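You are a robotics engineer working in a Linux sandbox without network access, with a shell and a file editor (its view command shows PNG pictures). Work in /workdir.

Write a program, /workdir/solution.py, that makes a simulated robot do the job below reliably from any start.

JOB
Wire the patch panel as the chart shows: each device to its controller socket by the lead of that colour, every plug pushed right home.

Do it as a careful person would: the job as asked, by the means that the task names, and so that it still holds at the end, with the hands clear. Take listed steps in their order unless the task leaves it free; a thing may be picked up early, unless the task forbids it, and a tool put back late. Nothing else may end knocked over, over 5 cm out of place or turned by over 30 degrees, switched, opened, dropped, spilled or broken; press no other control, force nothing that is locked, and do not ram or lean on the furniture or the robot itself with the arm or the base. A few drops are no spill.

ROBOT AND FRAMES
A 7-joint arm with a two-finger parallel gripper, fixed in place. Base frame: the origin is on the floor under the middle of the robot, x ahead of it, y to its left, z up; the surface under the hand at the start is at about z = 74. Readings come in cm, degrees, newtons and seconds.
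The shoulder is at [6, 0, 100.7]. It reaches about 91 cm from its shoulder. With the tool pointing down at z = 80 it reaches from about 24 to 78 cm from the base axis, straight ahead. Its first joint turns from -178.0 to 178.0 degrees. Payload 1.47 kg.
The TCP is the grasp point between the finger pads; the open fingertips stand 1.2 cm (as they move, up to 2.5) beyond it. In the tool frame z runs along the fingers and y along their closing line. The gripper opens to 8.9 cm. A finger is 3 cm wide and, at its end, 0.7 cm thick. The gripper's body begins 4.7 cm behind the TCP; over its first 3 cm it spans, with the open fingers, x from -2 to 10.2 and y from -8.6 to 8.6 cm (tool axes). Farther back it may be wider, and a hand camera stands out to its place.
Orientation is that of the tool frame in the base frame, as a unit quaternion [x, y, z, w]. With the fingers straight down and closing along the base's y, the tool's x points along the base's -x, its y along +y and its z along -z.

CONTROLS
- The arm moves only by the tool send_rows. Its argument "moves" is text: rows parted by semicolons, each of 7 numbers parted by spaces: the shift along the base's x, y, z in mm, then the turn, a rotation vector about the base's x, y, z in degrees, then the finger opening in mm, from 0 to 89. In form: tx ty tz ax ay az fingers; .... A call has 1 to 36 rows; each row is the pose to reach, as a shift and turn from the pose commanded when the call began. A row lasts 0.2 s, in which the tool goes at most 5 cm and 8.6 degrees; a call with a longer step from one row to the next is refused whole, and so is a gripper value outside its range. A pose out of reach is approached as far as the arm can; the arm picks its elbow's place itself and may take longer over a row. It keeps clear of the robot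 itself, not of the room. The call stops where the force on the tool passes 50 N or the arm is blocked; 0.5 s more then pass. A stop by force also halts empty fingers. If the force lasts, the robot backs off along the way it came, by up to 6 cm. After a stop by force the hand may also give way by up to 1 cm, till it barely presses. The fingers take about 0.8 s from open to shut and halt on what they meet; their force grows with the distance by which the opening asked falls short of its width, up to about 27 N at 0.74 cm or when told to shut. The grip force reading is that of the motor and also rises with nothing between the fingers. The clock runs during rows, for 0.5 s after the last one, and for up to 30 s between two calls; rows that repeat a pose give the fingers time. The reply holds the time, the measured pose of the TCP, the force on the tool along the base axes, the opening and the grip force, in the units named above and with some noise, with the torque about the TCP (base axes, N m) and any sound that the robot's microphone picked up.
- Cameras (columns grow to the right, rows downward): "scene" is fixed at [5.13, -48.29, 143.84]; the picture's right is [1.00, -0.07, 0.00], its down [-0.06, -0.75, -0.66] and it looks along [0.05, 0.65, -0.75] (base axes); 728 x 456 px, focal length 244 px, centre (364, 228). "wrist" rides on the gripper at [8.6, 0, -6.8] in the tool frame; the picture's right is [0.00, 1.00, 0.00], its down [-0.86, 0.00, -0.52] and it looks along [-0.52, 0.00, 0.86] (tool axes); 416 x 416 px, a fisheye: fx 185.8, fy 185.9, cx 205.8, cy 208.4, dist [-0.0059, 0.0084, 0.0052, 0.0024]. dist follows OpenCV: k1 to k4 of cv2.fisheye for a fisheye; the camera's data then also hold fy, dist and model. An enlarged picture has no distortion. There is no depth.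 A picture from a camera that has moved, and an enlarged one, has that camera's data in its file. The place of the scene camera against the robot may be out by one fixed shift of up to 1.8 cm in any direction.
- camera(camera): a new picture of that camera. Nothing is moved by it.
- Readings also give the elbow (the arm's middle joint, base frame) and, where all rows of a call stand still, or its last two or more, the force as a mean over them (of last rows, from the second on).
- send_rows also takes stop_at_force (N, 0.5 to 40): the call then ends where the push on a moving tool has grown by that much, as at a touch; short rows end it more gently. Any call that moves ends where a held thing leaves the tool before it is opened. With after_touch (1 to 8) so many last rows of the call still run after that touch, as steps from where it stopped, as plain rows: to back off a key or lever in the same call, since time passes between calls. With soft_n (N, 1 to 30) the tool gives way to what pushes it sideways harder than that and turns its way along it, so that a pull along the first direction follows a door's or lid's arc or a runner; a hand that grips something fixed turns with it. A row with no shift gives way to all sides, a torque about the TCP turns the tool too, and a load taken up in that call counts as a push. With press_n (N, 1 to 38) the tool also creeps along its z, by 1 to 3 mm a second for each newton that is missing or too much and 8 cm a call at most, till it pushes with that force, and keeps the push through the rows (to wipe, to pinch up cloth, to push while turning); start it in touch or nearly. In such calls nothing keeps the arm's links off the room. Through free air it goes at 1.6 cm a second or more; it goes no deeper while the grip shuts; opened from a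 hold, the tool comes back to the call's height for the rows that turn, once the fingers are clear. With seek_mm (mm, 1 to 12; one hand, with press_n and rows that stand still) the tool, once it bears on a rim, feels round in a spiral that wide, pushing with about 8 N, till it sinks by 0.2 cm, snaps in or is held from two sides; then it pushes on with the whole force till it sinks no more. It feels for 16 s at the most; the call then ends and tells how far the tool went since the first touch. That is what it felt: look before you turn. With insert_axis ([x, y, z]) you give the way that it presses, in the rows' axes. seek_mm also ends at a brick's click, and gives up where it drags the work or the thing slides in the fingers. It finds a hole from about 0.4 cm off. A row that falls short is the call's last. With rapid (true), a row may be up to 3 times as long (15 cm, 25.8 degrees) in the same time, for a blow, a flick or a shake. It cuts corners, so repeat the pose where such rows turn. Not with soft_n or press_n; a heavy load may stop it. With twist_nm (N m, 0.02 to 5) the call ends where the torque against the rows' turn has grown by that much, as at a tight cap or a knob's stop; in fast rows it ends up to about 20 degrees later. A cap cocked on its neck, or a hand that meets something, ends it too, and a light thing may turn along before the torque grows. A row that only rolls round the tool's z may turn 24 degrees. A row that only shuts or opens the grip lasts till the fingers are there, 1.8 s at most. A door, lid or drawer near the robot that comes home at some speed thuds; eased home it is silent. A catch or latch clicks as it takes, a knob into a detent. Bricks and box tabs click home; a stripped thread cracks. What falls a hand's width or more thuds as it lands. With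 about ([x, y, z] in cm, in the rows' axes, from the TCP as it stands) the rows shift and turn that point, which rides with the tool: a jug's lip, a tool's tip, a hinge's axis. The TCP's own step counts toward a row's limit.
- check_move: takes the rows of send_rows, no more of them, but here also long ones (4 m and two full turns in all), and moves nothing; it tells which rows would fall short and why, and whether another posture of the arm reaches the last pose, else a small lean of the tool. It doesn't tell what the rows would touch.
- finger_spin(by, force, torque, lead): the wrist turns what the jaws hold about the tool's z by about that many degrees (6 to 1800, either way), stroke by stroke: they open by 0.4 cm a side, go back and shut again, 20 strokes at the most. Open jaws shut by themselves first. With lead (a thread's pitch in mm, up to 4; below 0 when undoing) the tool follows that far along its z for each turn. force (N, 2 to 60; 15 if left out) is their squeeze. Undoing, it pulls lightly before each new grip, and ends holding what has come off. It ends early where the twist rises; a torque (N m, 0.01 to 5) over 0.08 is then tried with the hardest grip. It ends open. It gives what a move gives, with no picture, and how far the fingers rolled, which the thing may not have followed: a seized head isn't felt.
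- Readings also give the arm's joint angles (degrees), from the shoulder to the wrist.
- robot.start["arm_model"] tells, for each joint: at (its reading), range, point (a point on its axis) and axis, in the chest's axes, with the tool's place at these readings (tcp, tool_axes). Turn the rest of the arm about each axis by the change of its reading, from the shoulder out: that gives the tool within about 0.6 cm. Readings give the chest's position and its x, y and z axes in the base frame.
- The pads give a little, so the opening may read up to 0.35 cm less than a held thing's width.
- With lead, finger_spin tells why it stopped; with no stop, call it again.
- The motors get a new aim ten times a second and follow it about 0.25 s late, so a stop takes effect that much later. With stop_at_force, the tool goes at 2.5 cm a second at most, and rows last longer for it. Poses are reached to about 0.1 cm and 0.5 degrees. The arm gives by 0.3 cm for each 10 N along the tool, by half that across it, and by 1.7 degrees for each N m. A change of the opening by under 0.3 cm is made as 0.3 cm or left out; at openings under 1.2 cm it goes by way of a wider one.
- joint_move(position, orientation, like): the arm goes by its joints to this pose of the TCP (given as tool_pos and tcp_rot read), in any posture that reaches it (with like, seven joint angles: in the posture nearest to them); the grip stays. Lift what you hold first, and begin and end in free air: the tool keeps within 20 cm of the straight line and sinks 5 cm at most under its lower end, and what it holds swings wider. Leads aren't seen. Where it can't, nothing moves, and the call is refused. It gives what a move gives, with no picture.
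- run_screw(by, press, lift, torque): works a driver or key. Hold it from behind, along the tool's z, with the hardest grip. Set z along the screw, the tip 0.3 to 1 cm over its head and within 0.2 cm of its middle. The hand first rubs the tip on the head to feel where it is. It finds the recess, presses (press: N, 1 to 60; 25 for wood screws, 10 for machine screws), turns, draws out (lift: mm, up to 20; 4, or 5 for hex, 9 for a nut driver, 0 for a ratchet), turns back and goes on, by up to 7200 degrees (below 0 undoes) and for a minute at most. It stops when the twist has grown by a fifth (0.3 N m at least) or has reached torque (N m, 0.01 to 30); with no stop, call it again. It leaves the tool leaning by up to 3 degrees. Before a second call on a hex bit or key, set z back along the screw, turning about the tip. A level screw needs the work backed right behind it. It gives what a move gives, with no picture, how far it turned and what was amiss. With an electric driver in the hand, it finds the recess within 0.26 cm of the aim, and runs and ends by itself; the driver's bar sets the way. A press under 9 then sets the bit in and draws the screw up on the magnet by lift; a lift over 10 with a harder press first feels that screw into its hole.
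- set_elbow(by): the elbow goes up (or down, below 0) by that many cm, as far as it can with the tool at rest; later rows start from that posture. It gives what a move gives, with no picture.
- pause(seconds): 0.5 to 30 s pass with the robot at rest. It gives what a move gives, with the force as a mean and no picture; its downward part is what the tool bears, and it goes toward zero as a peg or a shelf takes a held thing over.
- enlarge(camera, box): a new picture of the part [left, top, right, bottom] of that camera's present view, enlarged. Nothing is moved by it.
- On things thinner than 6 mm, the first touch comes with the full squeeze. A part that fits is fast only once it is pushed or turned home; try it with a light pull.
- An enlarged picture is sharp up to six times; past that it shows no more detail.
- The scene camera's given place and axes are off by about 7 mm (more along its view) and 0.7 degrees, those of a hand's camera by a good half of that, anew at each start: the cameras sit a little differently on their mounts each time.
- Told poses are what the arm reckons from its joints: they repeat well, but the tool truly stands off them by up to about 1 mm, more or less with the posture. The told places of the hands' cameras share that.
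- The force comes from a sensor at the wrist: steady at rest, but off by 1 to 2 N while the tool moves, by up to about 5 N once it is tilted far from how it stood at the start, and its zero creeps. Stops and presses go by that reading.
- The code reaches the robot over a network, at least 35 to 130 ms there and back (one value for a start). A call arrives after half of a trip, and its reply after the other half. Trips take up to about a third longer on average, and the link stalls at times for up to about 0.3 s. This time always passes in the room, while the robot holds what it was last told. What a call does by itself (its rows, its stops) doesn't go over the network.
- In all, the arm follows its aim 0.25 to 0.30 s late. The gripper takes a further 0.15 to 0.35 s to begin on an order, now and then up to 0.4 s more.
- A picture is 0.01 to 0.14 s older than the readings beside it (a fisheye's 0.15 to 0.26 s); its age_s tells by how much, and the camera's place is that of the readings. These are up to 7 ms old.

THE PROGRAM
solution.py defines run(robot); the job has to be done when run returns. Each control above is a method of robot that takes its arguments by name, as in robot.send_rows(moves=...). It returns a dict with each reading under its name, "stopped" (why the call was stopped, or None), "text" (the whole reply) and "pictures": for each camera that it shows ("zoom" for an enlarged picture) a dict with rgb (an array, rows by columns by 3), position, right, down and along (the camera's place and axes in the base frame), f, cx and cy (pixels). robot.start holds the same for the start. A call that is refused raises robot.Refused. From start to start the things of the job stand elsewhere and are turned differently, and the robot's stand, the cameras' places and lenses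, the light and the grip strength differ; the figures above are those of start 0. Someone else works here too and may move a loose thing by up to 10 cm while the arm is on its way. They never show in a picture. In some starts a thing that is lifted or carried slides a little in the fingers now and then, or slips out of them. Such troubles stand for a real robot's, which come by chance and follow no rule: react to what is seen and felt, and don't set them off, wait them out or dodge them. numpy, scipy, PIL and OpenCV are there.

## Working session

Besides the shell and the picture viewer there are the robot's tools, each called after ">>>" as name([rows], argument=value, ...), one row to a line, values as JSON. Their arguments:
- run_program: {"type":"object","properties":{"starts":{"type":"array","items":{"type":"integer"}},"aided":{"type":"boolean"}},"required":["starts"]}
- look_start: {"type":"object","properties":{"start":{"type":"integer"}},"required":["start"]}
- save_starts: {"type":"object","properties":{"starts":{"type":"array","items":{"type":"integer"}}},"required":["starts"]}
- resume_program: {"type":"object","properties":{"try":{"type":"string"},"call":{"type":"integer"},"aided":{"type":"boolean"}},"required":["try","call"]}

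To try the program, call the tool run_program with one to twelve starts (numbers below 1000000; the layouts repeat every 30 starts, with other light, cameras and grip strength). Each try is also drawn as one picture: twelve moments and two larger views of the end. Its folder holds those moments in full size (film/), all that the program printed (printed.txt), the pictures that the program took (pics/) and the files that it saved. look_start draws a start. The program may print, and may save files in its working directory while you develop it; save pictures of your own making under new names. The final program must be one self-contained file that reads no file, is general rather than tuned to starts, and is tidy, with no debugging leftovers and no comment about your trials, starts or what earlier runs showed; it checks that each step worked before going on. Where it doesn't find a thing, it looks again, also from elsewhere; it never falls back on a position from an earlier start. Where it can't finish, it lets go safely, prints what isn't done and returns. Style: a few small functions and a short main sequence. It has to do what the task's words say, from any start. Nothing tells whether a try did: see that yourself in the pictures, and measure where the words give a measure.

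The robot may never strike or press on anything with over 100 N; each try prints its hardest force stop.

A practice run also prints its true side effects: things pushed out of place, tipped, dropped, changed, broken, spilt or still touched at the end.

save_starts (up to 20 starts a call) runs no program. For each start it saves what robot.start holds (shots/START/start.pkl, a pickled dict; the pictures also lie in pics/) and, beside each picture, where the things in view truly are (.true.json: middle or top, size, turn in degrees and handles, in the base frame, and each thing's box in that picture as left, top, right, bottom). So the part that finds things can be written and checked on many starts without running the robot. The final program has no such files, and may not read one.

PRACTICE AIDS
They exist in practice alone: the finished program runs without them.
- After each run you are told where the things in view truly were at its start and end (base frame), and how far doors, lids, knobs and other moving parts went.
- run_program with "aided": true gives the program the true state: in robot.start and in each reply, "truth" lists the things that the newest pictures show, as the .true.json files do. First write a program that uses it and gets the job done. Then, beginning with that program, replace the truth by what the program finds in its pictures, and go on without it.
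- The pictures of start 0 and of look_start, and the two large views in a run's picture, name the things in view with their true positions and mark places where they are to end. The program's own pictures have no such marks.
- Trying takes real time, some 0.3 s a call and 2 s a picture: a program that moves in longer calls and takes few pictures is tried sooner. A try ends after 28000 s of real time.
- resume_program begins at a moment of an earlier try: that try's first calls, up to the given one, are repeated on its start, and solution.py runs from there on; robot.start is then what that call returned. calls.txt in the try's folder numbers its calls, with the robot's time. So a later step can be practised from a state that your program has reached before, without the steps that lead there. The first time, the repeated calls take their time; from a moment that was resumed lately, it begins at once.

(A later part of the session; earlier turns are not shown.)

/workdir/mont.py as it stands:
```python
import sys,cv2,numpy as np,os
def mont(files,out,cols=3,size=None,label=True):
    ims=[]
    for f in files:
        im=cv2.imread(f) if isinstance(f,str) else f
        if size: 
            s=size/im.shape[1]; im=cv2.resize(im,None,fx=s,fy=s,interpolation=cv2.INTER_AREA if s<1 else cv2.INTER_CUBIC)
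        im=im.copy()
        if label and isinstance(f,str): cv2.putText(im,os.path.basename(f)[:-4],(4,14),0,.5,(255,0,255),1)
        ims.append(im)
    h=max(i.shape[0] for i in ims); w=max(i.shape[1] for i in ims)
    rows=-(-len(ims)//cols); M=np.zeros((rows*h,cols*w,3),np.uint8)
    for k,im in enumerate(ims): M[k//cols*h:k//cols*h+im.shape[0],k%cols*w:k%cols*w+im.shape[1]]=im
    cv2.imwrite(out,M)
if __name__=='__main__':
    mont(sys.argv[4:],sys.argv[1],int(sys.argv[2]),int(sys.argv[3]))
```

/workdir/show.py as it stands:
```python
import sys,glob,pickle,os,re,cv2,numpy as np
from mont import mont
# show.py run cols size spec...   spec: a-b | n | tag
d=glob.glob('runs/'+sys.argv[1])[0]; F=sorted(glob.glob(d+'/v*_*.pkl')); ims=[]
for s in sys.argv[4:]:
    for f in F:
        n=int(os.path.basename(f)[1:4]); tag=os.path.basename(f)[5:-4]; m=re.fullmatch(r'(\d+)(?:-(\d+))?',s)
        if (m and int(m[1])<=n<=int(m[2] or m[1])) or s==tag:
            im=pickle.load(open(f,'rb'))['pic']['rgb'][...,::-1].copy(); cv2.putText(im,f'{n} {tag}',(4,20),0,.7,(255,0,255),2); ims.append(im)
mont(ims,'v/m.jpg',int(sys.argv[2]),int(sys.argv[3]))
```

```bash
cd /workdir && awk '/^   \./{t=$2} t>282 && t<306' runs/012_start1/log.txt | cut -c1-190;  awk '/^   \./{t=$2} t>141 && t<152' runs/012_start0/log.txt | cut -c1-190; awk '/^   \./{t=$2} t>101 && t<111' runs/012_start0/log.txt | cut -c1-190
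```

```text
   . 284.6 [62.66  8.46 83.17] [-0.4, 0.3, -0.3] 1.29 27.9 [ 23  24  -9 114 -38  36 -84]  
  pic 40 near [166, 178, 243, 254]
ring (1, 0) [-0.17  0.05  0.  ] 1.0
   . 285.5 [62.48  8.58 82.97] [-0.2, 0.3, -0.3] 1.29 27.6 [ 23  24  -9 114 -39  36 -84]  
   . 287.3 [62.59  8.56 81.85] [-0.2, 0.4, -0.1] 1.29 27.5 [ 23  26  -9 114 -39  35 -83] row 6: the force on the tool changed by as much as was aske 
first touch [ 0.1   0.01 -0.35]
   . 290.2 [62.61  8.54 81.04] [-0.1, 0.4, -0.2] 1.29 28.0 [ 24  27 -10 114 -42  35 -80] row 8: it sank and bears again, or is held from two sides;  
SEAT (1, 0) False [ 0.16 -0.09 -1.13] corner 0.72 stopped in row 8: it sank and bears again, or is held from two sides; the commanded pose is now the measured one
   . 291.0 [62.61  8.54 81.04] [-0.2, 0.2, -0.4] 1.29 28.2 [ 24  27 -10 114 -42  35 -80]  
   . 293.0 [62.61  8.54 81.04] [-0.3, 0.4, -0.3] 2.35 0.2 [ 24  27 -10 114 -42  35 -80]  
   . 294.5 [63.9   7.15 84.26] [-0.4, -0.1, -0.1] 2.35 0.1 [   1   30    7   98   -4   53 -120]  
   . 296.1 [63.9   7.16 84.27] [-0.4, 0.2, -0.2] 0.95 0.2 [   1   30    7   98   -4   53 -120]  
   . 298.1 [63.91  7.1  82.95] [-0.7, 0.2, 0.3] 0.95 0.2 [   1   31    7   99   -5   51 -120] row 7: the force on the tool changed by as much as was aske 
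   . 300.3 [64.18  7.07 82.9 ] [-8.1, -1.9, 23.4] 1.09 2.6 [   1   31    7   98   -5   51 -119]  
SHOULDER (1, 0) True False 3.0
   . 301.1 [63.72  7.12 82.89] [0.3, -0.4, 2.5] 0.95 0.1 [   1   30    7  100   -5   51 -119]  
   . 302.7 [63.61  7.18 82.71] [-0.2, 0.2, 0.1] 2.35 0.0 [   1   30    7  100   -5   50 -119]  
   . 303.5 [63.61  7.18 82.7 ] [-0.1, 0.2, -0.1] 2.35 0.0 [   1   30    7  100   -5   50 -119]  
   . 141.6 [57.63  8.37 83.24] [0.4, 0.5, 0.0] 1.27 27.0 [  2  17  15 124 -51  39 -74]  
  pic 22 near [166, 178, 243, 254]
ring (1, 0) [-0.06  0.04  0.  ] 1.0
   . 142.4 [57.6   8.37 82.98] [0.0, 0.0, 0.6] 1.27 27.0 [  2  17  15 124 -51  39 -74]  
   . 144.2 [57.64  8.39 81.89] [0.3, -0.4, 1.0] 1.27 26.9 [  2  19  14 124 -53  38 -72] row 6: the force on the tool changed by as much as was aske 
first touch [ 0.07 -0.04 -0.29]
   . 147.9 [57.58  8.66 80.77] [-0.4, 0.0, 3.2] 1.27 27.1 [  6  21  13 123 -59  41 -64] row 8: it sank and bears again, or is held from two sides;  snap
SEAT (1, 0) True [ 0.14 -0.11 -1.26] corner 0.45 stopped in row 8: it sank and bears again, or is held from two sides; the commanded pose is now the measured one
   . 148.7 [57.58  8.66 80.77] [0.5, -0.2, 1.0] 1.27 27.0 [  6  21  13 123 -59  41 -64]  
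   . 150.3 [57.58  8.67 80.78] [-0.1, 0.5, 0.3] 2.36 0.1 [  6  21  13 123 -59  41 -64]  
   . 102.8 [50.58  0.7  83.21] [-0.2, 0.3, 0.3] 1.27 26.8 [ 20   3 -24 143  56  29  77]  
  pic 17 near [167, 178, 244, 255]
ring (0, 1) [0.02 0.03 0.  ] 1.0
   . 103.7 [50.54  0.6  82.99] [-0.1, 0.3, 0.0] 1.27 27.0 [ 20   4 -24 142  57  29  76]  
   . 105.4 [50.57  0.71 81.94] [0.2, -0.2, -0.1] 1.27 26.5 [ 19   6 -23 142  60  28  73] row 6: the force on the tool changed by as much as was aske 
first touch [ 0.02  0.03 -0.28]
   . 108.9 [50.54  0.63 80.49] [0.2, -0.3, 1.3] 1.27 27.0 [ 16   9 -22 142  72  31  61] row 8: it sank and bears again, or is held from two sides;  snap
SEAT (0, 1) True [ 0.18  0.25 -1.57] corner 0.17 stopped in row 8: it sank and bears again, or is held from two sides; the commanded pose is now the measured one
   . 109.7 [50.54  0.63 80.5 ] [0.3, 0.0, 0.2] 1.27 26.4 [ 16   9 -22 142  72  31  61]  
```

```bash
cd /workdir && head -3 runs/012_start8/calls.txt | cut -c1-200; awk '$0 ~ / 66[0-9]\.| 67[0-9]\./' runs/012_start8/calls.txt | cut -c1-200; cat exp.py | head -40; awk '/^   \./{t=$2} t>664 && t<712' runs/012_start8/log.txt | cut -c1-150
```

```text
1 3.8 s joint_move
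2 5.0 s send_rows
3 5.1 s enlarge
379 664.4 s send_rows
380 667.5 s send_rows
381 667.6 s enlarge
382 668.5 s send_rows
383 670.2 s send_rows
384 673.2 s send_rows
385 674.0 s send_rows
386 675.7 s send_rows
387 677.1 s send_rows
388 678.8 s send_rows
def scene(b,tag):
    v=View(b.robot.start['pictures']['scene']); c=b.panel.point(-5,0,2); uv=v.project(c); r=v.focal[0]*30/np.linalg.norm(c-v.origin)
    rep=b.robot.enlarge(camera='scene',box=[int(max(0,uv[0]-r)),int(max(0,uv[1]-r*.8)),int(min(728,uv[0]+r)),int(min(456,uv[1]+r*.8))]); b.count+=1
    pickle.dump(dict(pic=rep['pictures']['zoom']),open(f'v{b.count:03d}_s{tag}.pkl','wb'))
    log('scene',b.count,tag,[(t['centre'],t['top_z']) for t in rep.get('truth',[]) if t['name']=='patch lead' and t['top_z']>78])
def find(b,colour,around,radius=22):
    around=np.array([*around[:2],TABLE+RADIUS]); b.hover(around,34)
    P=[p for p in spot_plugs(b.patch(around,radius,.15,'wide'),colour) if b.panel.distance(p.centre)>0.5]; log('found',[(p.centre,bearing(p.axis),p.score) for p in P]); return P
def close(b,p,r=4,tag='close'):
    pa=b.patch(p.centre,r,.06,tag); c=min(spot_plugs(pa,p.colour),key=lambda q:np.linalg.norm(q.centre-p.centre)); return c,pa
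def pick(b,p,h):
    a=b.arm; h0=bearing(p.axis); a.grip(2.0)
    for roll,pitch in sorted(itertools.product((0,-10,10,-20,20),(0,-15,15)),key=lambda x:np.hypot(*x)):
        if all(a.posture(p.centre+UP*z,hand(h,pitch,roll)) is not None for z in (2,20)): break
    a.fly(p.centre+UP*14-along(h)*3,hand(h,pitch,roll)); p,p1=close(b,p,6)
    a.go(p.centre-a.axes[:,2]*6,rest=1); p,p2=close(b,p); p=fit_plug(p,[p1,p2]); log('fit',p)
    h+=wrap(bearing(p.axis)-h0); R=hand(h,pitch,roll)
    a.go(p.centre-R[:,2]*3,R); a.go(p.centre-R[:,2]*1.5,step=.3,stop_at_force=3); log('touch',a.place)
    a.go(a.place+UP*.1); a.grip(0); log('width',a.width); assert a.width>1
    return p,h
def carry(b,h,d,via,goal):
    a=b.arm; z=TABLE+FINGER_TIP
    pts=[a.place+UP*8]+[np.array([*v,z+8]) for v in via]+[np.array([*goal[:2],z+8])]
    a.follow([(q,hand(h+d*min(i,2)/min(2,len(pts)-1))) for i,q in enumerate(pts)],step=3)
    a.go([*goal[:2],z+.15])
def pivot(b,colour):
    a=b.arm; h=bearing(a.axes[:,0]); c=np.array([*a.place[:2],TABLE+RADIUS]); a.grip(1.7)
    def pose(c,h,t,up):
        R=hand(h,t); corner=c+along(h)*(-1.5+1.1*t/LEVEL); corner[2]=TABLE+up
        return corner-R@[-FINGER_HALF,0,FINGER_TIP],R
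    a.follow([pose(c,h,t,.2) for t in np.linspace(0,LEVEL,9)[1:]],rest=1)
    p=Plug(c,along(h),colour); p=fit_plug(p,[b.patch(c,3.3,.06,'caged')]); log('caged',(p.centre-c)@turn('z',h),wrap(bearing(p.axis)-h),p.score)
    c=c+along(h)*((p.centre-c)@along(h)); a.go(*pose(c,h,LEVEL,.2)); a.go(*pose(c,h,LEVEL,-.3),step=.2,stop_at_force=2.5); log('touch',a.place-pose(c,h,LEVEL,0)[0]); a.go(a.place+UP*.05)
    a.grip(0); assert a.width>1
    p=fit_plug(Plug(c,along(h),colour),[b.patch(c,3.3,.06,'held')]); log('held',a.width,(p.centre-a.place)@a.axes,wrap(bearing(p.axis)-h),p.score)
    tip=(p.centre+along(h)*(BARREL/2+PIN)-a.place)@a.axes
    a.follow([(a.place+UP*6,a.axes),(a.place+UP*16,hand(h,LEVEL-90))],rest=1)
    return tip
def insert(b,tip,s,h):
    a=b.arm; R=hand(h,LEVEL-90); S=b.panel.socket(*s); at=lambda up:S+UP*up-R@tip
   . 664.4 [ 50.62 -11.05  86.73] [0.7, -0.1, -0.2] 1.28 28.1 [ -39   -2   28  144  -47   22 -100]  
   . 667.5 [ 50.6  -11.07  83.18] [0.7, -0.1, -0.4] 1.28 27.6 [-39   4  27 143 -62  21 -87]  
  pic 79 near [168, 178, 244, 255]
ring (0, 3) [-0.02  0.05  0.  ] 1.0
   . 668.5 [ 50.55 -10.98  83.01] [0.6, -0.1, -0.3] 1.28 28.4 [-39   4  26 143 -63  21 -86]  
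   . 670.2 [ 50.65 -11.02  81.85] [1.1, -0.1, 0.2] 1.28 27.7 [-39   7  26 142 -67  21 -82] row 6: the force on the tool changed by as much as was aske
first touch [ 0.07 -0.02 -0.34]
   . 673.2 [ 50.7  -11.04  81.12] [-1.5, 0.7, 3.1] 1.28 27.8 [-37   8  24 142 -76  22 -74] row 8: it sank and bears again, or is held from two sides; 
SEAT (0, 3) False [ 0.22 -0.19 -1.  ] corner 0.78 stopped in row 8: it sank and bears again, or is held from two sides; the commanded pose is now the 
   . 674.0 [ 50.7  -11.04  81.17] [0.4, 0.1, -0.4] 1.28 28.4 [-37   8  24 142 -75  22 -74]  
   . 675.7 [ 50.75 -10.99  81.17] [0.7, -0.2, -0.2] 2.35 0.0 [-37   8  24 142 -75  22 -74]  
   . 677.1 [ 51.76 -12.46  84.29] [0.2, 0.0, -0.5] 2.35 0.1 [ -50   13   35  126  -11   44 -137]  
   . 678.8 [ 51.81 -12.53  84.3 ] [0.3, 0.0, -0.5] 0.97 0.1 [ -50   13   35  126  -11   44 -137]  
   . 680.7 [ 51.84 -12.42  83.03] [-0.4, -0.1, 0.5] 0.97 0.0 [ -49   15   34  126  -12   42 -136] row 7: the force on the tool changed by as much as w
   . 683.2 [ 52.07 -12.59  82.94] [-6.7, -0.5, 24.6] 0.8 22.9 [ -49   15   34  126  -13   42 -136]  
SHOULDER (0, 3) True False 3.01
   . 684.0 [ 51.55 -12.33  83.06] [0.1, 0.0, -0.5] 1.01 0.0 [ -49   14   35  127  -12   42 -137] row 1: the held thing left the tool; the commanded po
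   . 685.9 [ 51.55 -12.34  83.04] [0.1, 0.0, -0.6] 2.39 0.1 [ -49   14   35  127  -12   42 -137]  
   . 687.9 [ 51.86 -12.42  81.06] [-0.1, -0.2, -0.1] 2.39 0.0 [ -48   18   33  126  -14   40 -135]  
   . 689.6 [ 51.85 -12.44  81.06] [-0.5, -0.6, -0.1] 1.28 27.4 [ -48   18   33  126  -15   40 -135]  
   . 691.8 [ 51.86 -12.45  83.63] [0.3, -0.1, -0.7] 1.28 27.8 [ -49   14   34  126  -11   43 -137]  
PULLED (0, 3) 1.28
   . 692.8 [ 51.88 -12.42  83.17] [0.1, 0.1, -0.3] 1.28 27.9 [ -49   15   34  126  -12   42 -137]  
  pic 80 near [166, 187, 242, 264]
ring (0, 3) [-0.03  0.03  0.  ] 1.0
   . 693.8 [ 52.4  -12.47  83.07] [0.1, -0.1, -0.4] 1.28 27.9 [ -48   16   34  125  -13   43 -136]  
   . 695.7 [ 52.32 -12.42  81.88] [0.0, -0.2, 0.0] 1.28 27.7 [ -48   17   33  125  -14   41 -135] row 5: the force on the tool changed by as much as w
   . 700.2 [ 53.63 -12.44  81.87] [0.4, -0.1, -0.4] 1.28 28.1 [ -46   19   32  122  -15   42 -134]  
   . 701.2 [ 51.88 -12.41  83.05] [0.3, -0.4, -0.5] 1.28 27.6 [ -48   15   33  126  -12   42 -137]  
  pic 81 wiped [166, 188, 243, 264]
   . 703.4 [ 51.84 -12.45  81.74] [0.7, -0.8, -0.3] 1.28 28.2 [ -47   16   32  126  -13   40 -136] row 7: the force on the tool changed by as much as 
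first touch [ 0.03 -0.04 -0.42]
   . 706.4 [ 51.91 -12.48  80.99] [-0.2, -0.1, 0.7] 1.28 28.2 [ -46   18   31  126  -15   40 -134] row 8: it sank and bears again, or is held from two
SEAT (0, 3) False [ 0.06 -0.11 -1.17] corner 1.06 stopped in row 8: it sank and bears again, or is held from two sides; the commanded pose is now the 
   . 707.3 [ 51.91 -12.48  80.99] [-0.8, 0.7, 1.7] 1.28 28.0 [ -46   18   31  126  -15   40 -134]  
   . 708.9 [ 51.91 -12.48  80.99] [-0.1, -0.2, -0.2] 2.35 0.0 [ -46   18   31  126  -15   40 -134]  
   . 709.9 [ 51.85 -12.45  84.27] [-0.1, -0.3, -0.3] 2.35 0.0 [ -48   13   33  126  -10   44 -138]  
   . 711.7 [ 51.84 -12.45  84.25] [0.1, -0.2, -0.5] 0.92 0.1 [ -48   13   33  126  -10   44 -138]  
```

```bash
cd /workdir && cat > mkexp.sh <<'EOF'
#!/bin/bash
cd /workdir; cat src/*.py $1 > solution.py; python -m py_compile solution.py
EOF
chmod +x mkexp.sh; cat > e1.py <<'EOF'
def run(robot):
    def mv(dx,dy,dz,g=0,n=4,**k):
        r=robot.send_rows(moves='; '.join([f'{dx} {dy} {dz} 0 0 0 {g}']*n),**k)
        print(dz,r['tool_pos'],r['force'],r['ft_torque'],r['gripper_width'],r['gripper_force'],r.get('heard'),r['stopped']); return r
    def pic(n):
        p=robot.enlarge(camera='wrist',box=[160,170,252,262])['pictures']['zoom']; pickle.dump(dict(pic=p),open(f'v{n:03d}_x.pkl','wb'))
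    pic(0)
    for i in range(22):
        r=mv(0,0,-1)
        if i%4==3: pic(i)
    print(r['text'])
    for i in range(4): mv(0,0,2)
EOF
./mkexp.sh e1.py
```

```text
(no output)
```

>>> resume_program(try="012_start8", call=383, aided=true)

```text
start 8: the program ran to its end; ended at 709 s after 32 calls; force stops 0; side effects: patch blue lead a is still touched; picture: runs/013_start8/film.png
truly, at the start (base frame, cm): patch lead middle [52.7, 23.1, 74.2]; plug middle [41.6, 24.3, 74.6], turned -79.0 degrees; plug middle [40.9, 20.2, 74.6], turned -88.0 degrees; patch lead middle [62.4, 22.6, 74.4]; plug middle [51.6, 26.8, 74.7], turned -102.0 degrees; plug middle [51.1, 24.6, 74.6], turned -107.0 degrees; patch lead middle [46.3, 7.0, 74.2]; plug middle [36.1, 4.1, 74.6], turned -83.0 degrees; plug middle [36.6, 0.1, 74.6], turned -83.0 degrees; patch lead middle [50.8, -42.3, 74.2]; plug middle [43.3, -33.3, 74.6], turned -126.0 degrees; plug middle [40.8, -36.5, 74.6], turned -129.0 degrees; patch lead middle [53.4, -41.0, 74.5]; plug middle [41.7, -42.9, 74.7], turned -67.0 degrees; plug middle [43.4, -46.8, 74.7], turned -73.0 degrees; patch lead middle [64.9, -47.8, 74.2]
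truly, at the end (base frame, cm): patch lead middle [52.7, 23.3, 74.2]; plug middle [41.6, 24.3, 74.7], turned -79.0 degrees; plug middle [40.9, 20.5, 74.6], turned -85.0 degrees; patch lead middle [62.4, 22.6, 74.4]; plug middle [51.6, 26.8, 74.7], turned -102.0 degrees; plug middle [51.1, 24.6, 74.6], turned -107.0 degrees; patch lead middle [53.6, -23.1, 79.8]; plug middle [58.8, -22.0, 78.5], turned -173.0 degrees; plug middle [51.8, -17.2, 78.5], turned -166.0 degrees; patch lead middle [61.0, -0.5, 85.6]; plug middle [58.8, -7.6, 78.5], turned -31.0 degrees; patch lead middle [49.8, -23.0, 79.7]; plug middle [51.9, -12.4, 78.9], turned -146.0 degrees; plug middle [34.7, -25.9, 74.7], turned -86.0 degrees; patch lead middle [64.9, -47.8, 74.2]; plug middle [53.9, -51.4, 74.6], turned -62.0 degrees
.01, 81.71] [-0.2, 0.1, 4.3] [-0.07, 0.07, -0.04] 1.28 27.7 None None
-1 [50.64, -11.01, 81.69] [-0.4, 0.2, 4.8] [-0.08, 0.08, -0.04] 1.28 28.3 None None
-1 [50.67, -11.01, 81.48] [1.0, -0.3, 2.5] [-0.03, 0.09, -0.04] 1.28 27.6 None None
-1 [50.66, -11.03, 81.39] [0.5, -0.2, 3.1] [-0.05, 0.08, -0.03] 1.28 27.6 None None
-1 [50.66, -11.03, 81.37] [-0.3, -0.1, 4.5] [-0.06, 0.08, -0.04] 1.28 27.7 None None
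-1 [50.68, -11.0, 81.34] [-0.9, -0.1, 6.2] [-0.07, 0.11, -0.05] 1.28 27.6 None None
-1 [50.68, -11.0, 81.33] [-1.3, 0.0, 7.0] [-0.09, 0.13, -0.06] 1.28 28.0 None None
-1 [50.66, -11.01, 81.27] [-1.8, -0.1, 8.4] [-0.09, 0.14, -0.06] 1.28 28.3 None None
-1 [50.69, -11.04, 81.23] [-2.1, -0.3, 10.1] [-0.14, 0.12, -0.07] 1.28 28.2 None None
-1 [50.68, -11.04, 81.22] [-0.6, -0.6, 9.9] [-0.16, 0.06, -0.06] 1.28 27.7 None None
-1 [50.71, -11.06, 81.16] [-1.4, -0.4, 12.0] [-0.19, 0.07, -0.07] 1.28 27.9 None None
-1 [50.72, -11.05, 81.13] [-2.1, -0.5, 13.8] [-0.2, 0.07, -0.09] 1.28 27.8 None None
-1 [50.73, -11.06, 81.11] [-3.0, -0.3, 15.9] [-0.25, 0.06, -0.09] 1.28 28.3 None None
-1 [50.74, -11.07, 81.09] [-3.9, -0.3, 17.7] [-0.29, 0.04, -0.11] 1.28 28.7 None None
-1 [50.74, -11.07, 81.08] [-4.5, -0.1, 18.2] [-0.29, 0.03, -0.09] 1.28 27.9 None None
-1 [50.75, -11.08, 80.98] [-4.5, -0.3, 18.9] [-0.3, 0.04, -0.1] 1.28 28.0 None None
-1 [50.76, -11.09, 80.95] [-5.3, 0.0, 20.1] [-0.33, 0.03, -0.11] 1.28 28.2 None None
-1 [50.78, -11.09, 80.89] [-5.8, 0.0, 21.4] [-0.33, 0.04, -0.1] 1.28 27.6 None None
-1 [50.78, -11.09, 80.88] [-5.5, -0.8, 22.3] [-0.36, 0.04, -0.12] 1.28 28.1 None None
-1 [50.77, -11.11, 80.83] [-6.6, -0.6, 24.0] [-0.4, 0.02, -0.11] 1.28 27.9 None None
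clock: 703.1
tool_pos: [50.77, -11.11, 80.83]
tcp_rot: [0.412, 0.875, -0.108, 0.229]
force: [-6.6, -0.6, 24.0]
mean force: [-6.4, -0.69, 23.75]
ft_torque: [-0.4, 0.02, -0.11]
gripper_width: 1.28
gripper_force: 27.9
joint angles: [-37.4, 9.3, 24.4, 141.1, -74.8, 21.4, -74.4]
elbow: [14.79, -4.0, 128.81]
joints allow a turn about the tool's z of: [250.0, -100.0]
chest position: [-0.04, 0.01, 100.71]
chest axes: [[1.0, 0.0, 0.0006], [0.0, 1.0, -0.0001], [-0.0006, 0.0001, 1.0]]
2 [50.77, -11.12, 80.83] [-4.7, -1.1, 19.8] [-0.36, 0.0, -0.08] 1.28 28.1 None None
2 [50.77, -11.12, 80.84] [-2.7, -1.6, 15.5] [-0.31, 0.0, -0.06] 1.28 28.3 None None
2 [50.76, -11.13, 80.84] [-0.7, -2.0, 11.2] [-0.26, -0.02, -0.03] 1.28 28.2 None None
2 [50.76, -11.13, 80.85] [1.2, -2.3, 7.0] [-0.19, -0.03, -0.02] 1.28 28.1 None None
```

```bash
cd /workdir && python show.py 013_start8 4 400 x && cp v/m.jpg v/a.jpg && python show.py 012_start8 4 400 61 79 80 25
```

```text
(no output)
```

View /workdir/v/a.jpg

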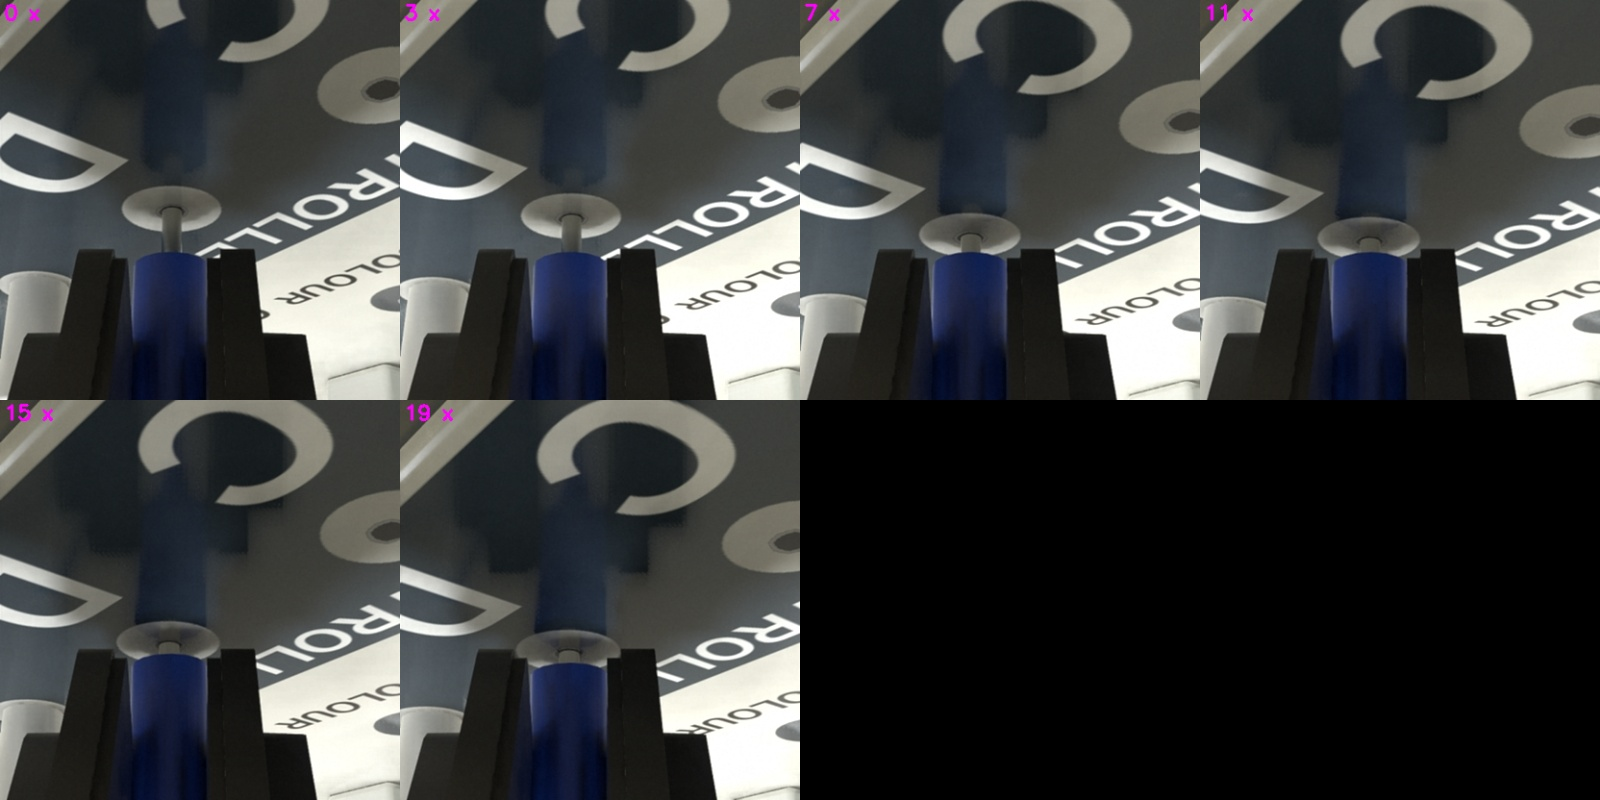

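View /workdir/v/m.jpg

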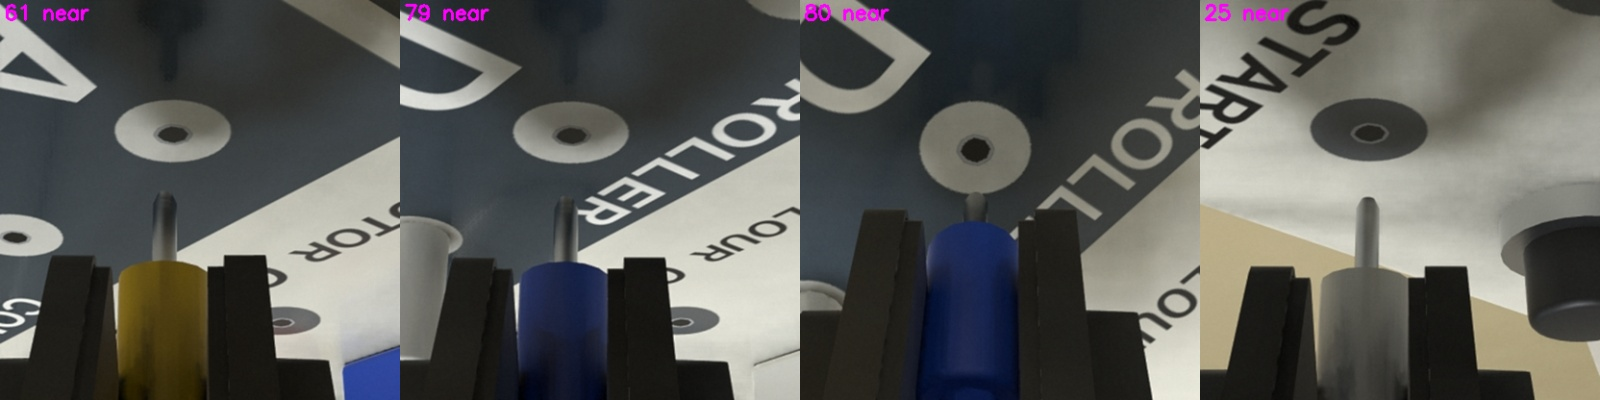

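```bash
cd /workdir && cat > e1.py <<'EOF'
def run(robot):
    def mv(dx,dy,dz,g=0,n=3,**k):
        r=robot.send_rows(moves='; '.join([f'{dx} {dy} {dz} 0 0 0 {g}']*n),**k)
        print(np.round([dx,dy,dz],1),r['tool_pos'],r['force'],r['ft_torque'],r.get('heard'),r['stopped'] or ''); return r
    def pic(n):
        p=robot.enlarge(camera='wrist',box=[160,170,252,262])['pictures']['zoom']; pickle.dump(dict(pic=p),open(f'v{n:03d}_x.pkl','wb'))
    f=np.zeros(3)
    for i in range(16):
        r=mv(*(0.3*f[:2]),-1.5 if f[2]<21 else 0); f=np.array(r['force'])-[.7,-.1,-.4]
        if r.get('heard'): break
    pic(1)
    for i in range(4): mv(0,0,2)
EOF
./mkexp.sh e1.py
```

```text
(no output)
```

>>> resume_program(try="012_start8", call=383)

```text
start 8: the program ran to its end; ended at 689 s after 16 calls; force stops 0; side effects: patch blue lead a is still touched; picture: runs/014_start8/film.png
truly, at the start (base frame, cm): patch lead middle [52.7, 23.1, 74.2]; plug middle [41.6, 24.3, 74.6], turned -79.0 degrees; plug middle [40.9, 20.2, 74.6], turned -88.0 degrees; patch lead middle [62.4, 22.6, 74.4]; plug middle [51.6, 26.8, 74.7], turned -102.0 degrees; plug middle [51.1, 24.6, 74.6], turned -107.0 degrees; patch lead middle [46.3, 7.0, 74.2]; plug middle [36.1, 4.1, 74.6], turned -83.0 degrees; plug middle [36.6, 0.1, 74.6], turned -83.0 degrees; patch lead middle [50.8, -42.3, 74.2]; plug middle [43.3, -33.3, 74.6], turned -126.0 degrees; plug middle [40.8, -36.5, 74.6], turned -129.0 degrees; patch lead middle [53.4, -41.0, 74.5]; plug middle [41.7, -42.9, 74.7], turned -67.0 degrees; plug middle [43.4, -46.8, 74.7], turned -73.0 degrees; patch lead middle [64.9, -47.8, 74.2]
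truly, at the end (base frame, cm): patch lead middle [52.7, 23.3, 74.2]; plug middle [41.6, 24.3, 74.7], turned -79.0 degrees; plug middle [40.9, 20.5, 74.6], turned -85.0 degrees; patch lead middle [62.4, 22.6, 74.4]; plug middle [51.6, 26.8, 74.7], turned -102.0 degrees; plug middle [51.1, 24.6, 74.6], turned -107.0 degrees; patch lead middle [53.6, -23.1, 79.8]; plug middle [58.8, -22.0, 78.5], turned -173.0 degrees; plug middle [51.8, -17.2, 78.5], turned -166.0 degrees; patch lead middle [61.0, -0.5, 85.6]; plug middle [51.8, 2.0, 79.0], turned -142.0 degrees; plug middle [58.8, -7.6, 78.5], turned -31.0 degrees; patch lead middle [49.6, -22.8, 79.7]; plug middle [51.7, -12.3, 78.5], turned -145.0 degrees; plug middle [34.6, -25.9, 74.7], turned -83.0 degrees; patch lead middle [64.9, -47.8, 74.2]
[ 0.   0.  -1.5] [50.65, -11.02, 81.82] [0.4, 0.1, 2.4] [-0.04, 0.08, -0.03] None 
[-0.1  0.1 -1.5] [50.65, -11.02, 81.73] [-0.3, 0.2, 3.8] [-0.07, 0.07, -0.03] None 
[-0.3  0.1 -1.5] [50.68, -11.0, 81.66] [-0.7, 0.3, 5.3] [-0.08, 0.09, -0.04] None 
[-0.4  0.1 -1.5] [50.58, -11.0, 81.41] [2.1, -0.7, 2.7] [-0.04, -0.02, 0.01] None 
[ 0.4 -0.2 -1.5] [50.64, -10.97, 81.34] [-0.3, -0.2, 5.4] [-0.05, 0.09, -0.03] None 
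[-0.3 -0.  -1.5] [50.63, -10.97, 81.29] [-0.3, 0.5, 7.4] [-0.06, 0.04, -0.03] None 
[-0.3  0.2 -1.5] [50.65, -10.98, 81.23] [-0.9, 0.7, 9.4] [-0.11, 0.05, -0.04] None 
[-0.5  0.2 -1.5] [50.64, -10.96, 81.18] [-1.1, -0.2, 11.2] [-0.18, 0.04, -0.05] None 
[-0.5 -0.  -1.5] [50.62, -10.97, 81.15] [-0.4, 0.4, 12.6] [-0.2, 0.02, -0.06] None 
[-0.3  0.2 -1.5] [50.62, -10.98, 81.11] [-0.8, 0.3, 14.3] [-0.21, 0.0, -0.06] None 
[-0.4  0.1 -1.5] [50.59, -10.98, 80.71] [1.7, -0.1, 8.7] [-0.15, -0.04, -0.03] snap 
[0 0 2] [50.59, -10.99, 80.72] [3.4, -0.3, 4.8] [-0.11, -0.07, -0.01] None 
[0 0 2] [50.58, -11.0, 80.72] [5.2, -0.6, 0.6] [-0.06, -0.07, 0.02] None 
[0 0 2] [50.54, -10.99, 80.74] [6.4, -0.8, -3.3] [-0.02, -0.07, 0.03] None 
[0 0 2] [50.51, -10.94, 80.76] [6.9, -1.6, -6.9] [0.03, -0.03, 0.03] None
```

```bash
cd /workdir && grep '^scene' runs/012_start0/log.txt | head -9 | cut -c1-260; grep '^scene' runs/012_start1/log.txt | head -5 | cut -c1-260; python show.py 012_start0 4 400 sok
```

```text
scene 18 ok [[51.8, 2.2, 78.5]]
scene 23 ok [[58.7, 7.1, 78.7], [51.8, 2.2, 78.5]]
scene 33 ok [[51.8, -17.0, 78.5], [58.7, 7.1, 78.7], [51.8, 2.2, 78.5]]
scene 41 ok [[58.8, -7.4, 78.5], [51.8, -17.0, 78.5], [58.8, 7.1, 78.7], [51.8, 2.2, 78.5]]
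scene 51 ok [[58.8, -7.4, 78.5], [51.8, -17.0, 78.5], [58.8, 7.1, 78.7], [51.8, 2.2, 78.5], [51.8, -12.2, 78.6]]
scene 59 ok [[58.8, -7.4, 78.5], [51.8, -17.0, 78.5], [58.8, 7.1, 78.7], [51.8, 2.2, 78.5], [58.8, -17.0, 78.5], [51.8, -12.2, 78.6]]
scene 69 ok [[58.8, -7.4, 78.5], [51.8, -17.0, 78.5], [58.8, 7.1, 78.7], [51.8, 2.2, 78.5], [58.8, -17.0, 78.5], [51.8, -12.2, 78.6], [51.8, -7.4, 78.5]]
scene 77 ok [[58.8, -7.4, 78.5], [51.8, -17.0, 78.5], [58.8, 7.1, 78.7], [51.8, 2.2, 78.5], [58.8, -17.0, 78.5], [51.8, -12.2, 78.6], [51.8, -7.4, 78.5], [58.8, -12.2, 78.6]]
scene 87 ok [[58.8, -7.4, 78.5], [51.8, -17.0, 78.5], [58.8, 7.1, 78.7], [51.8, 2.2, 78.5], [58.8, -17.0, 78.5], [51.8, -12.2, 78.6], [51.8, 7.0, 78.5], [51.8, -7.4, 78.5], [58.8, -12.2, 78.6]]
scene 18 ok [[56.8, 7.0, 78.5]]
scene 26 ok [[56.8, 7.0, 78.5], [63.8, -2.6, 78.5]]
scene 36 ok [[56.8, 2.2, 78.5], [56.8, 7.0, 78.5], [63.8, -2.6, 78.5]]
scene 41 ok [[63.8, 7.0, 79.0], [56.8, 2.2, 78.5], [56.8, 7.0, 78.5], [63.8, -2.6, 78.5]]
scene 51 ok [[63.8, 7.0, 79.0], [56.8, 2.2, 78.5], [56.8, -12.2, 78.5], [56.8, 7.0, 78.5], [63.8, -2.6, 78.5]]
```

View /workdir/v/m.jpg

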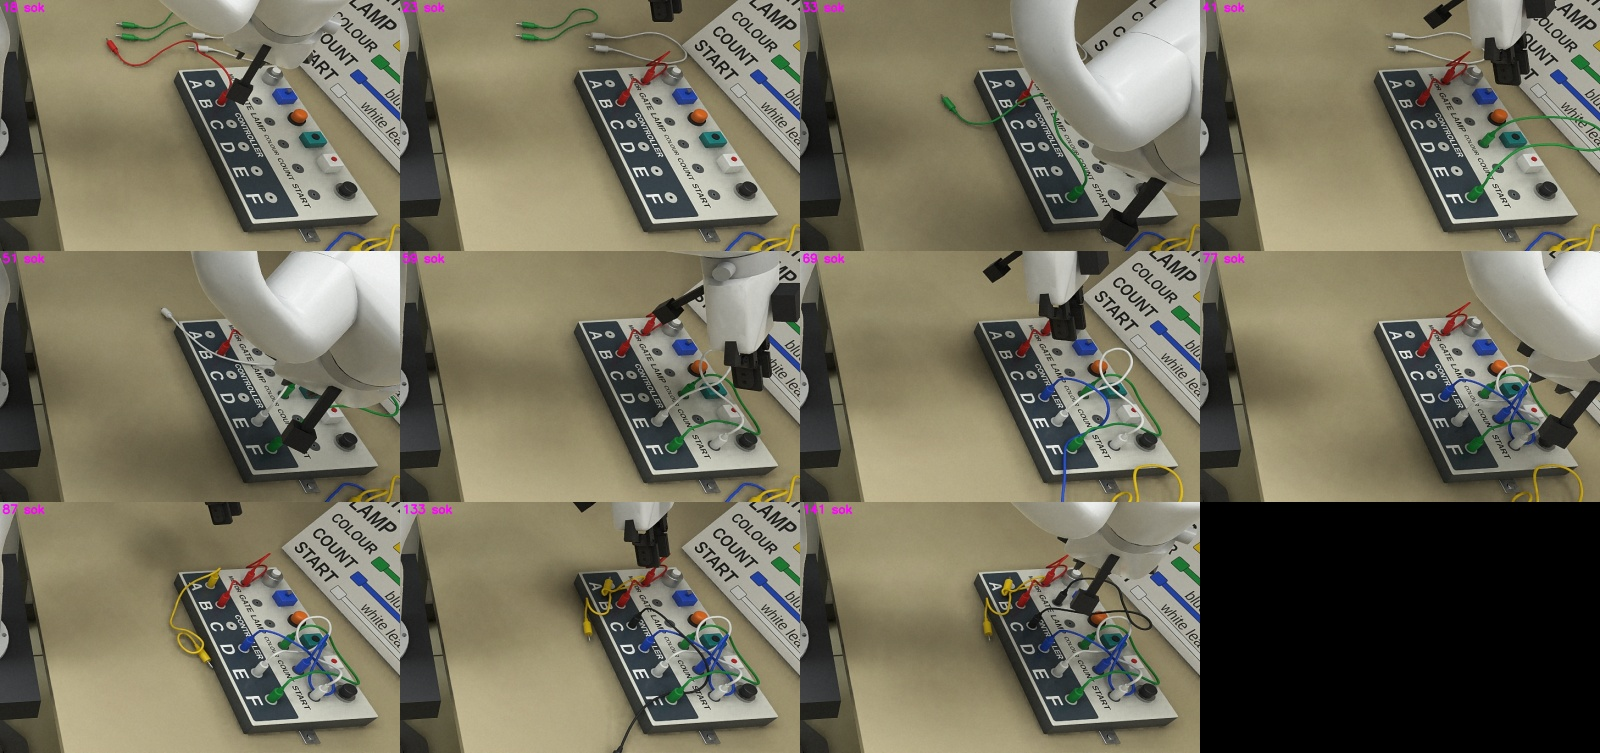

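```bash
cd /workdir && python show.py 012_start0 5 320 60-61 78-90 96-105
```

```text
(no output)
```

View /workdir/v/m.jpg

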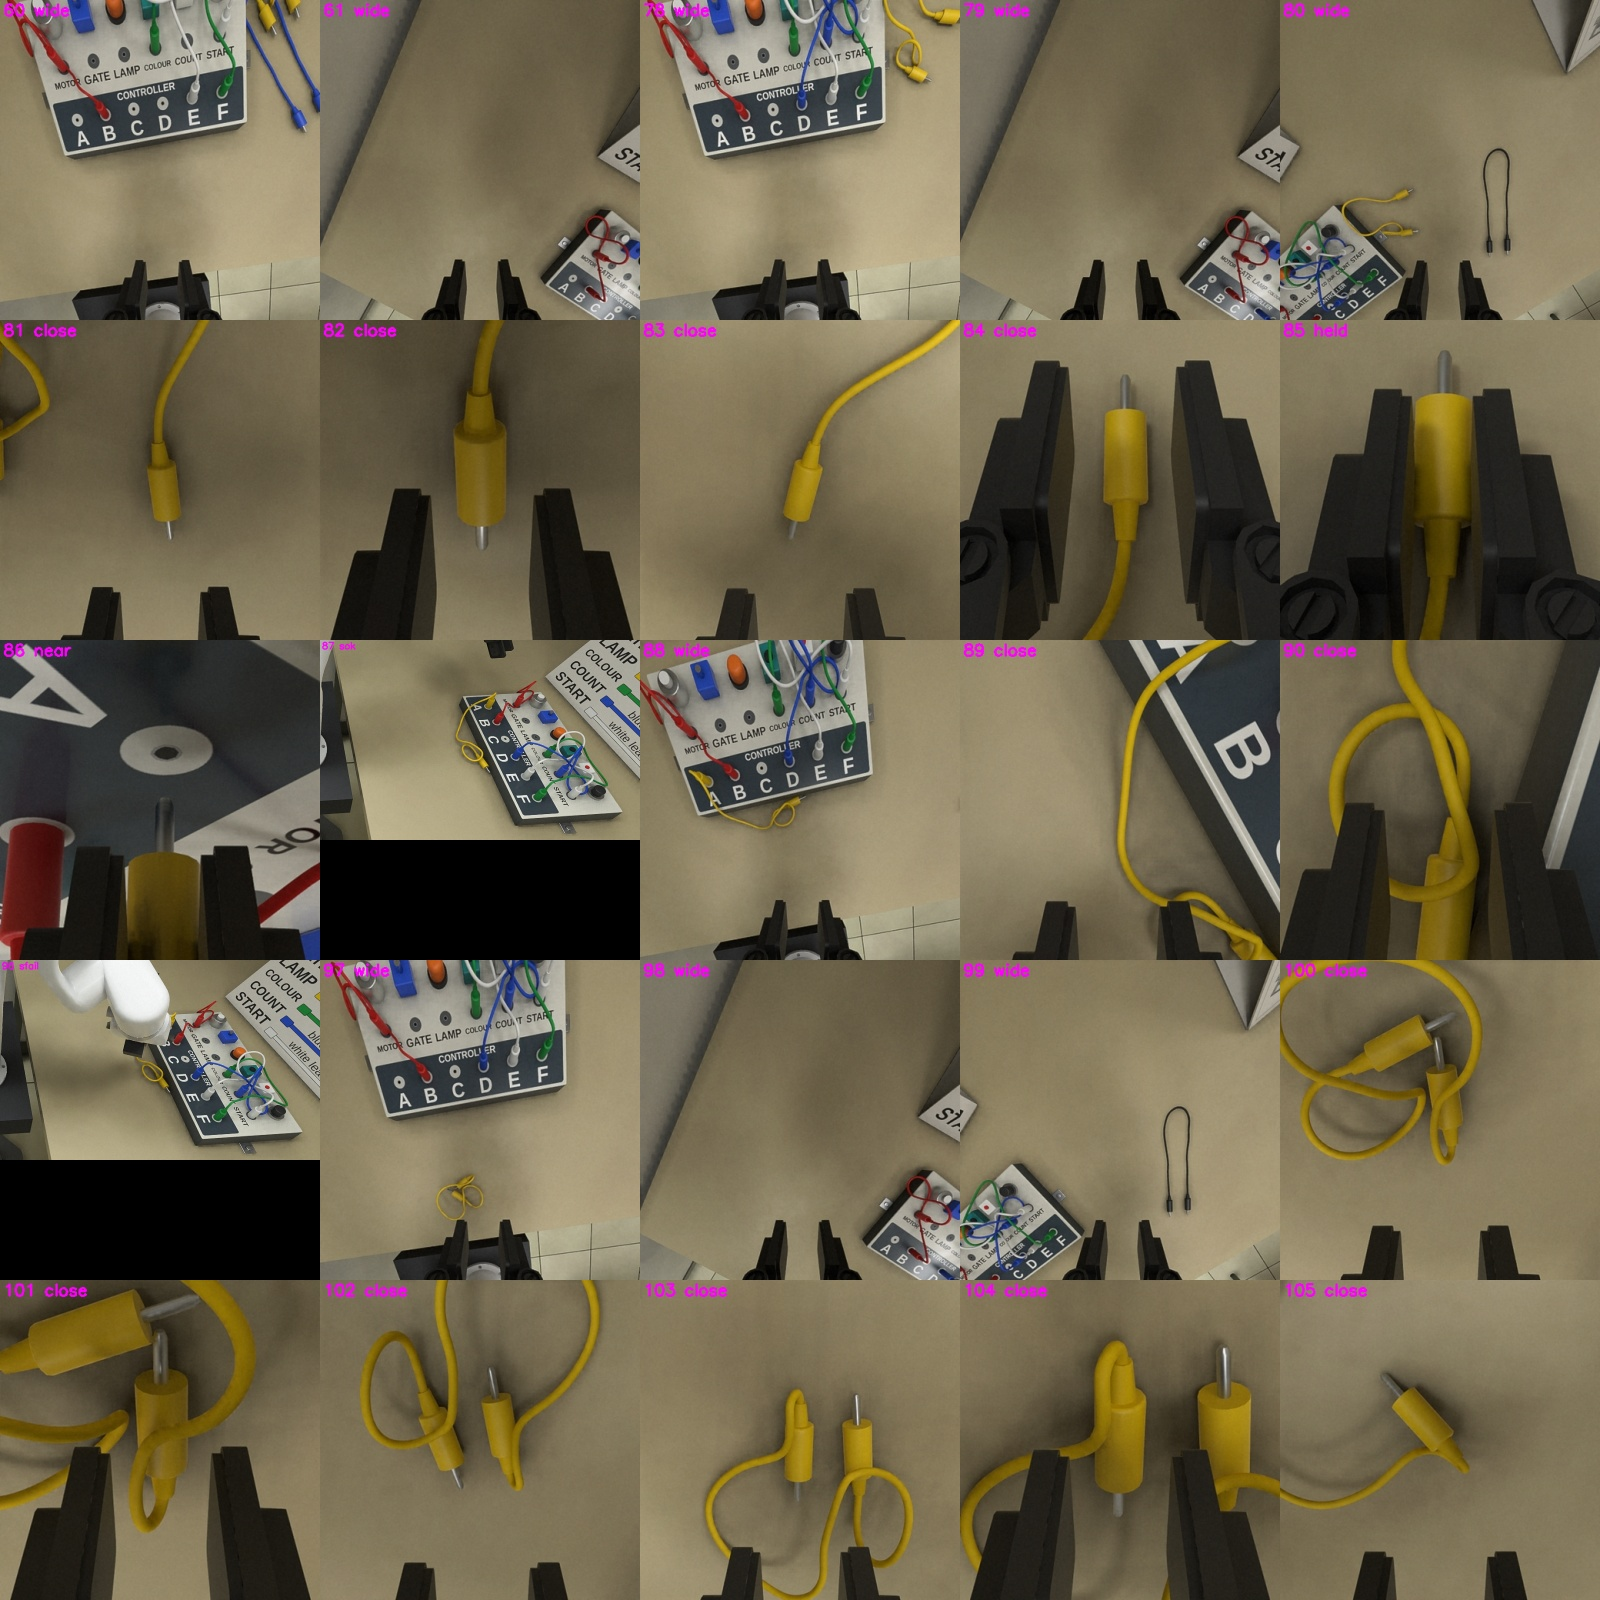

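```bash
cd /workdir && python show.py 012_start1 5 320 60 69 73-77 101-103 158-160 && cp v/m.jpg v/a.jpg && python show.py 012_start8 5 320 130 137-139 25-26 && cp v/m.jpg v/b.jpg && python show.py 012_start0 5 320 121-123 140-141 && python -c "
import cv2,numpy as np
a=[cv2.imread('v/'+n+'.jpg') for n in 'abm']; cv2.imwrite('v/m.jpg',np.vstack([a[0],a[1][:320],a[2]]))"
```

```text
(no output)
```

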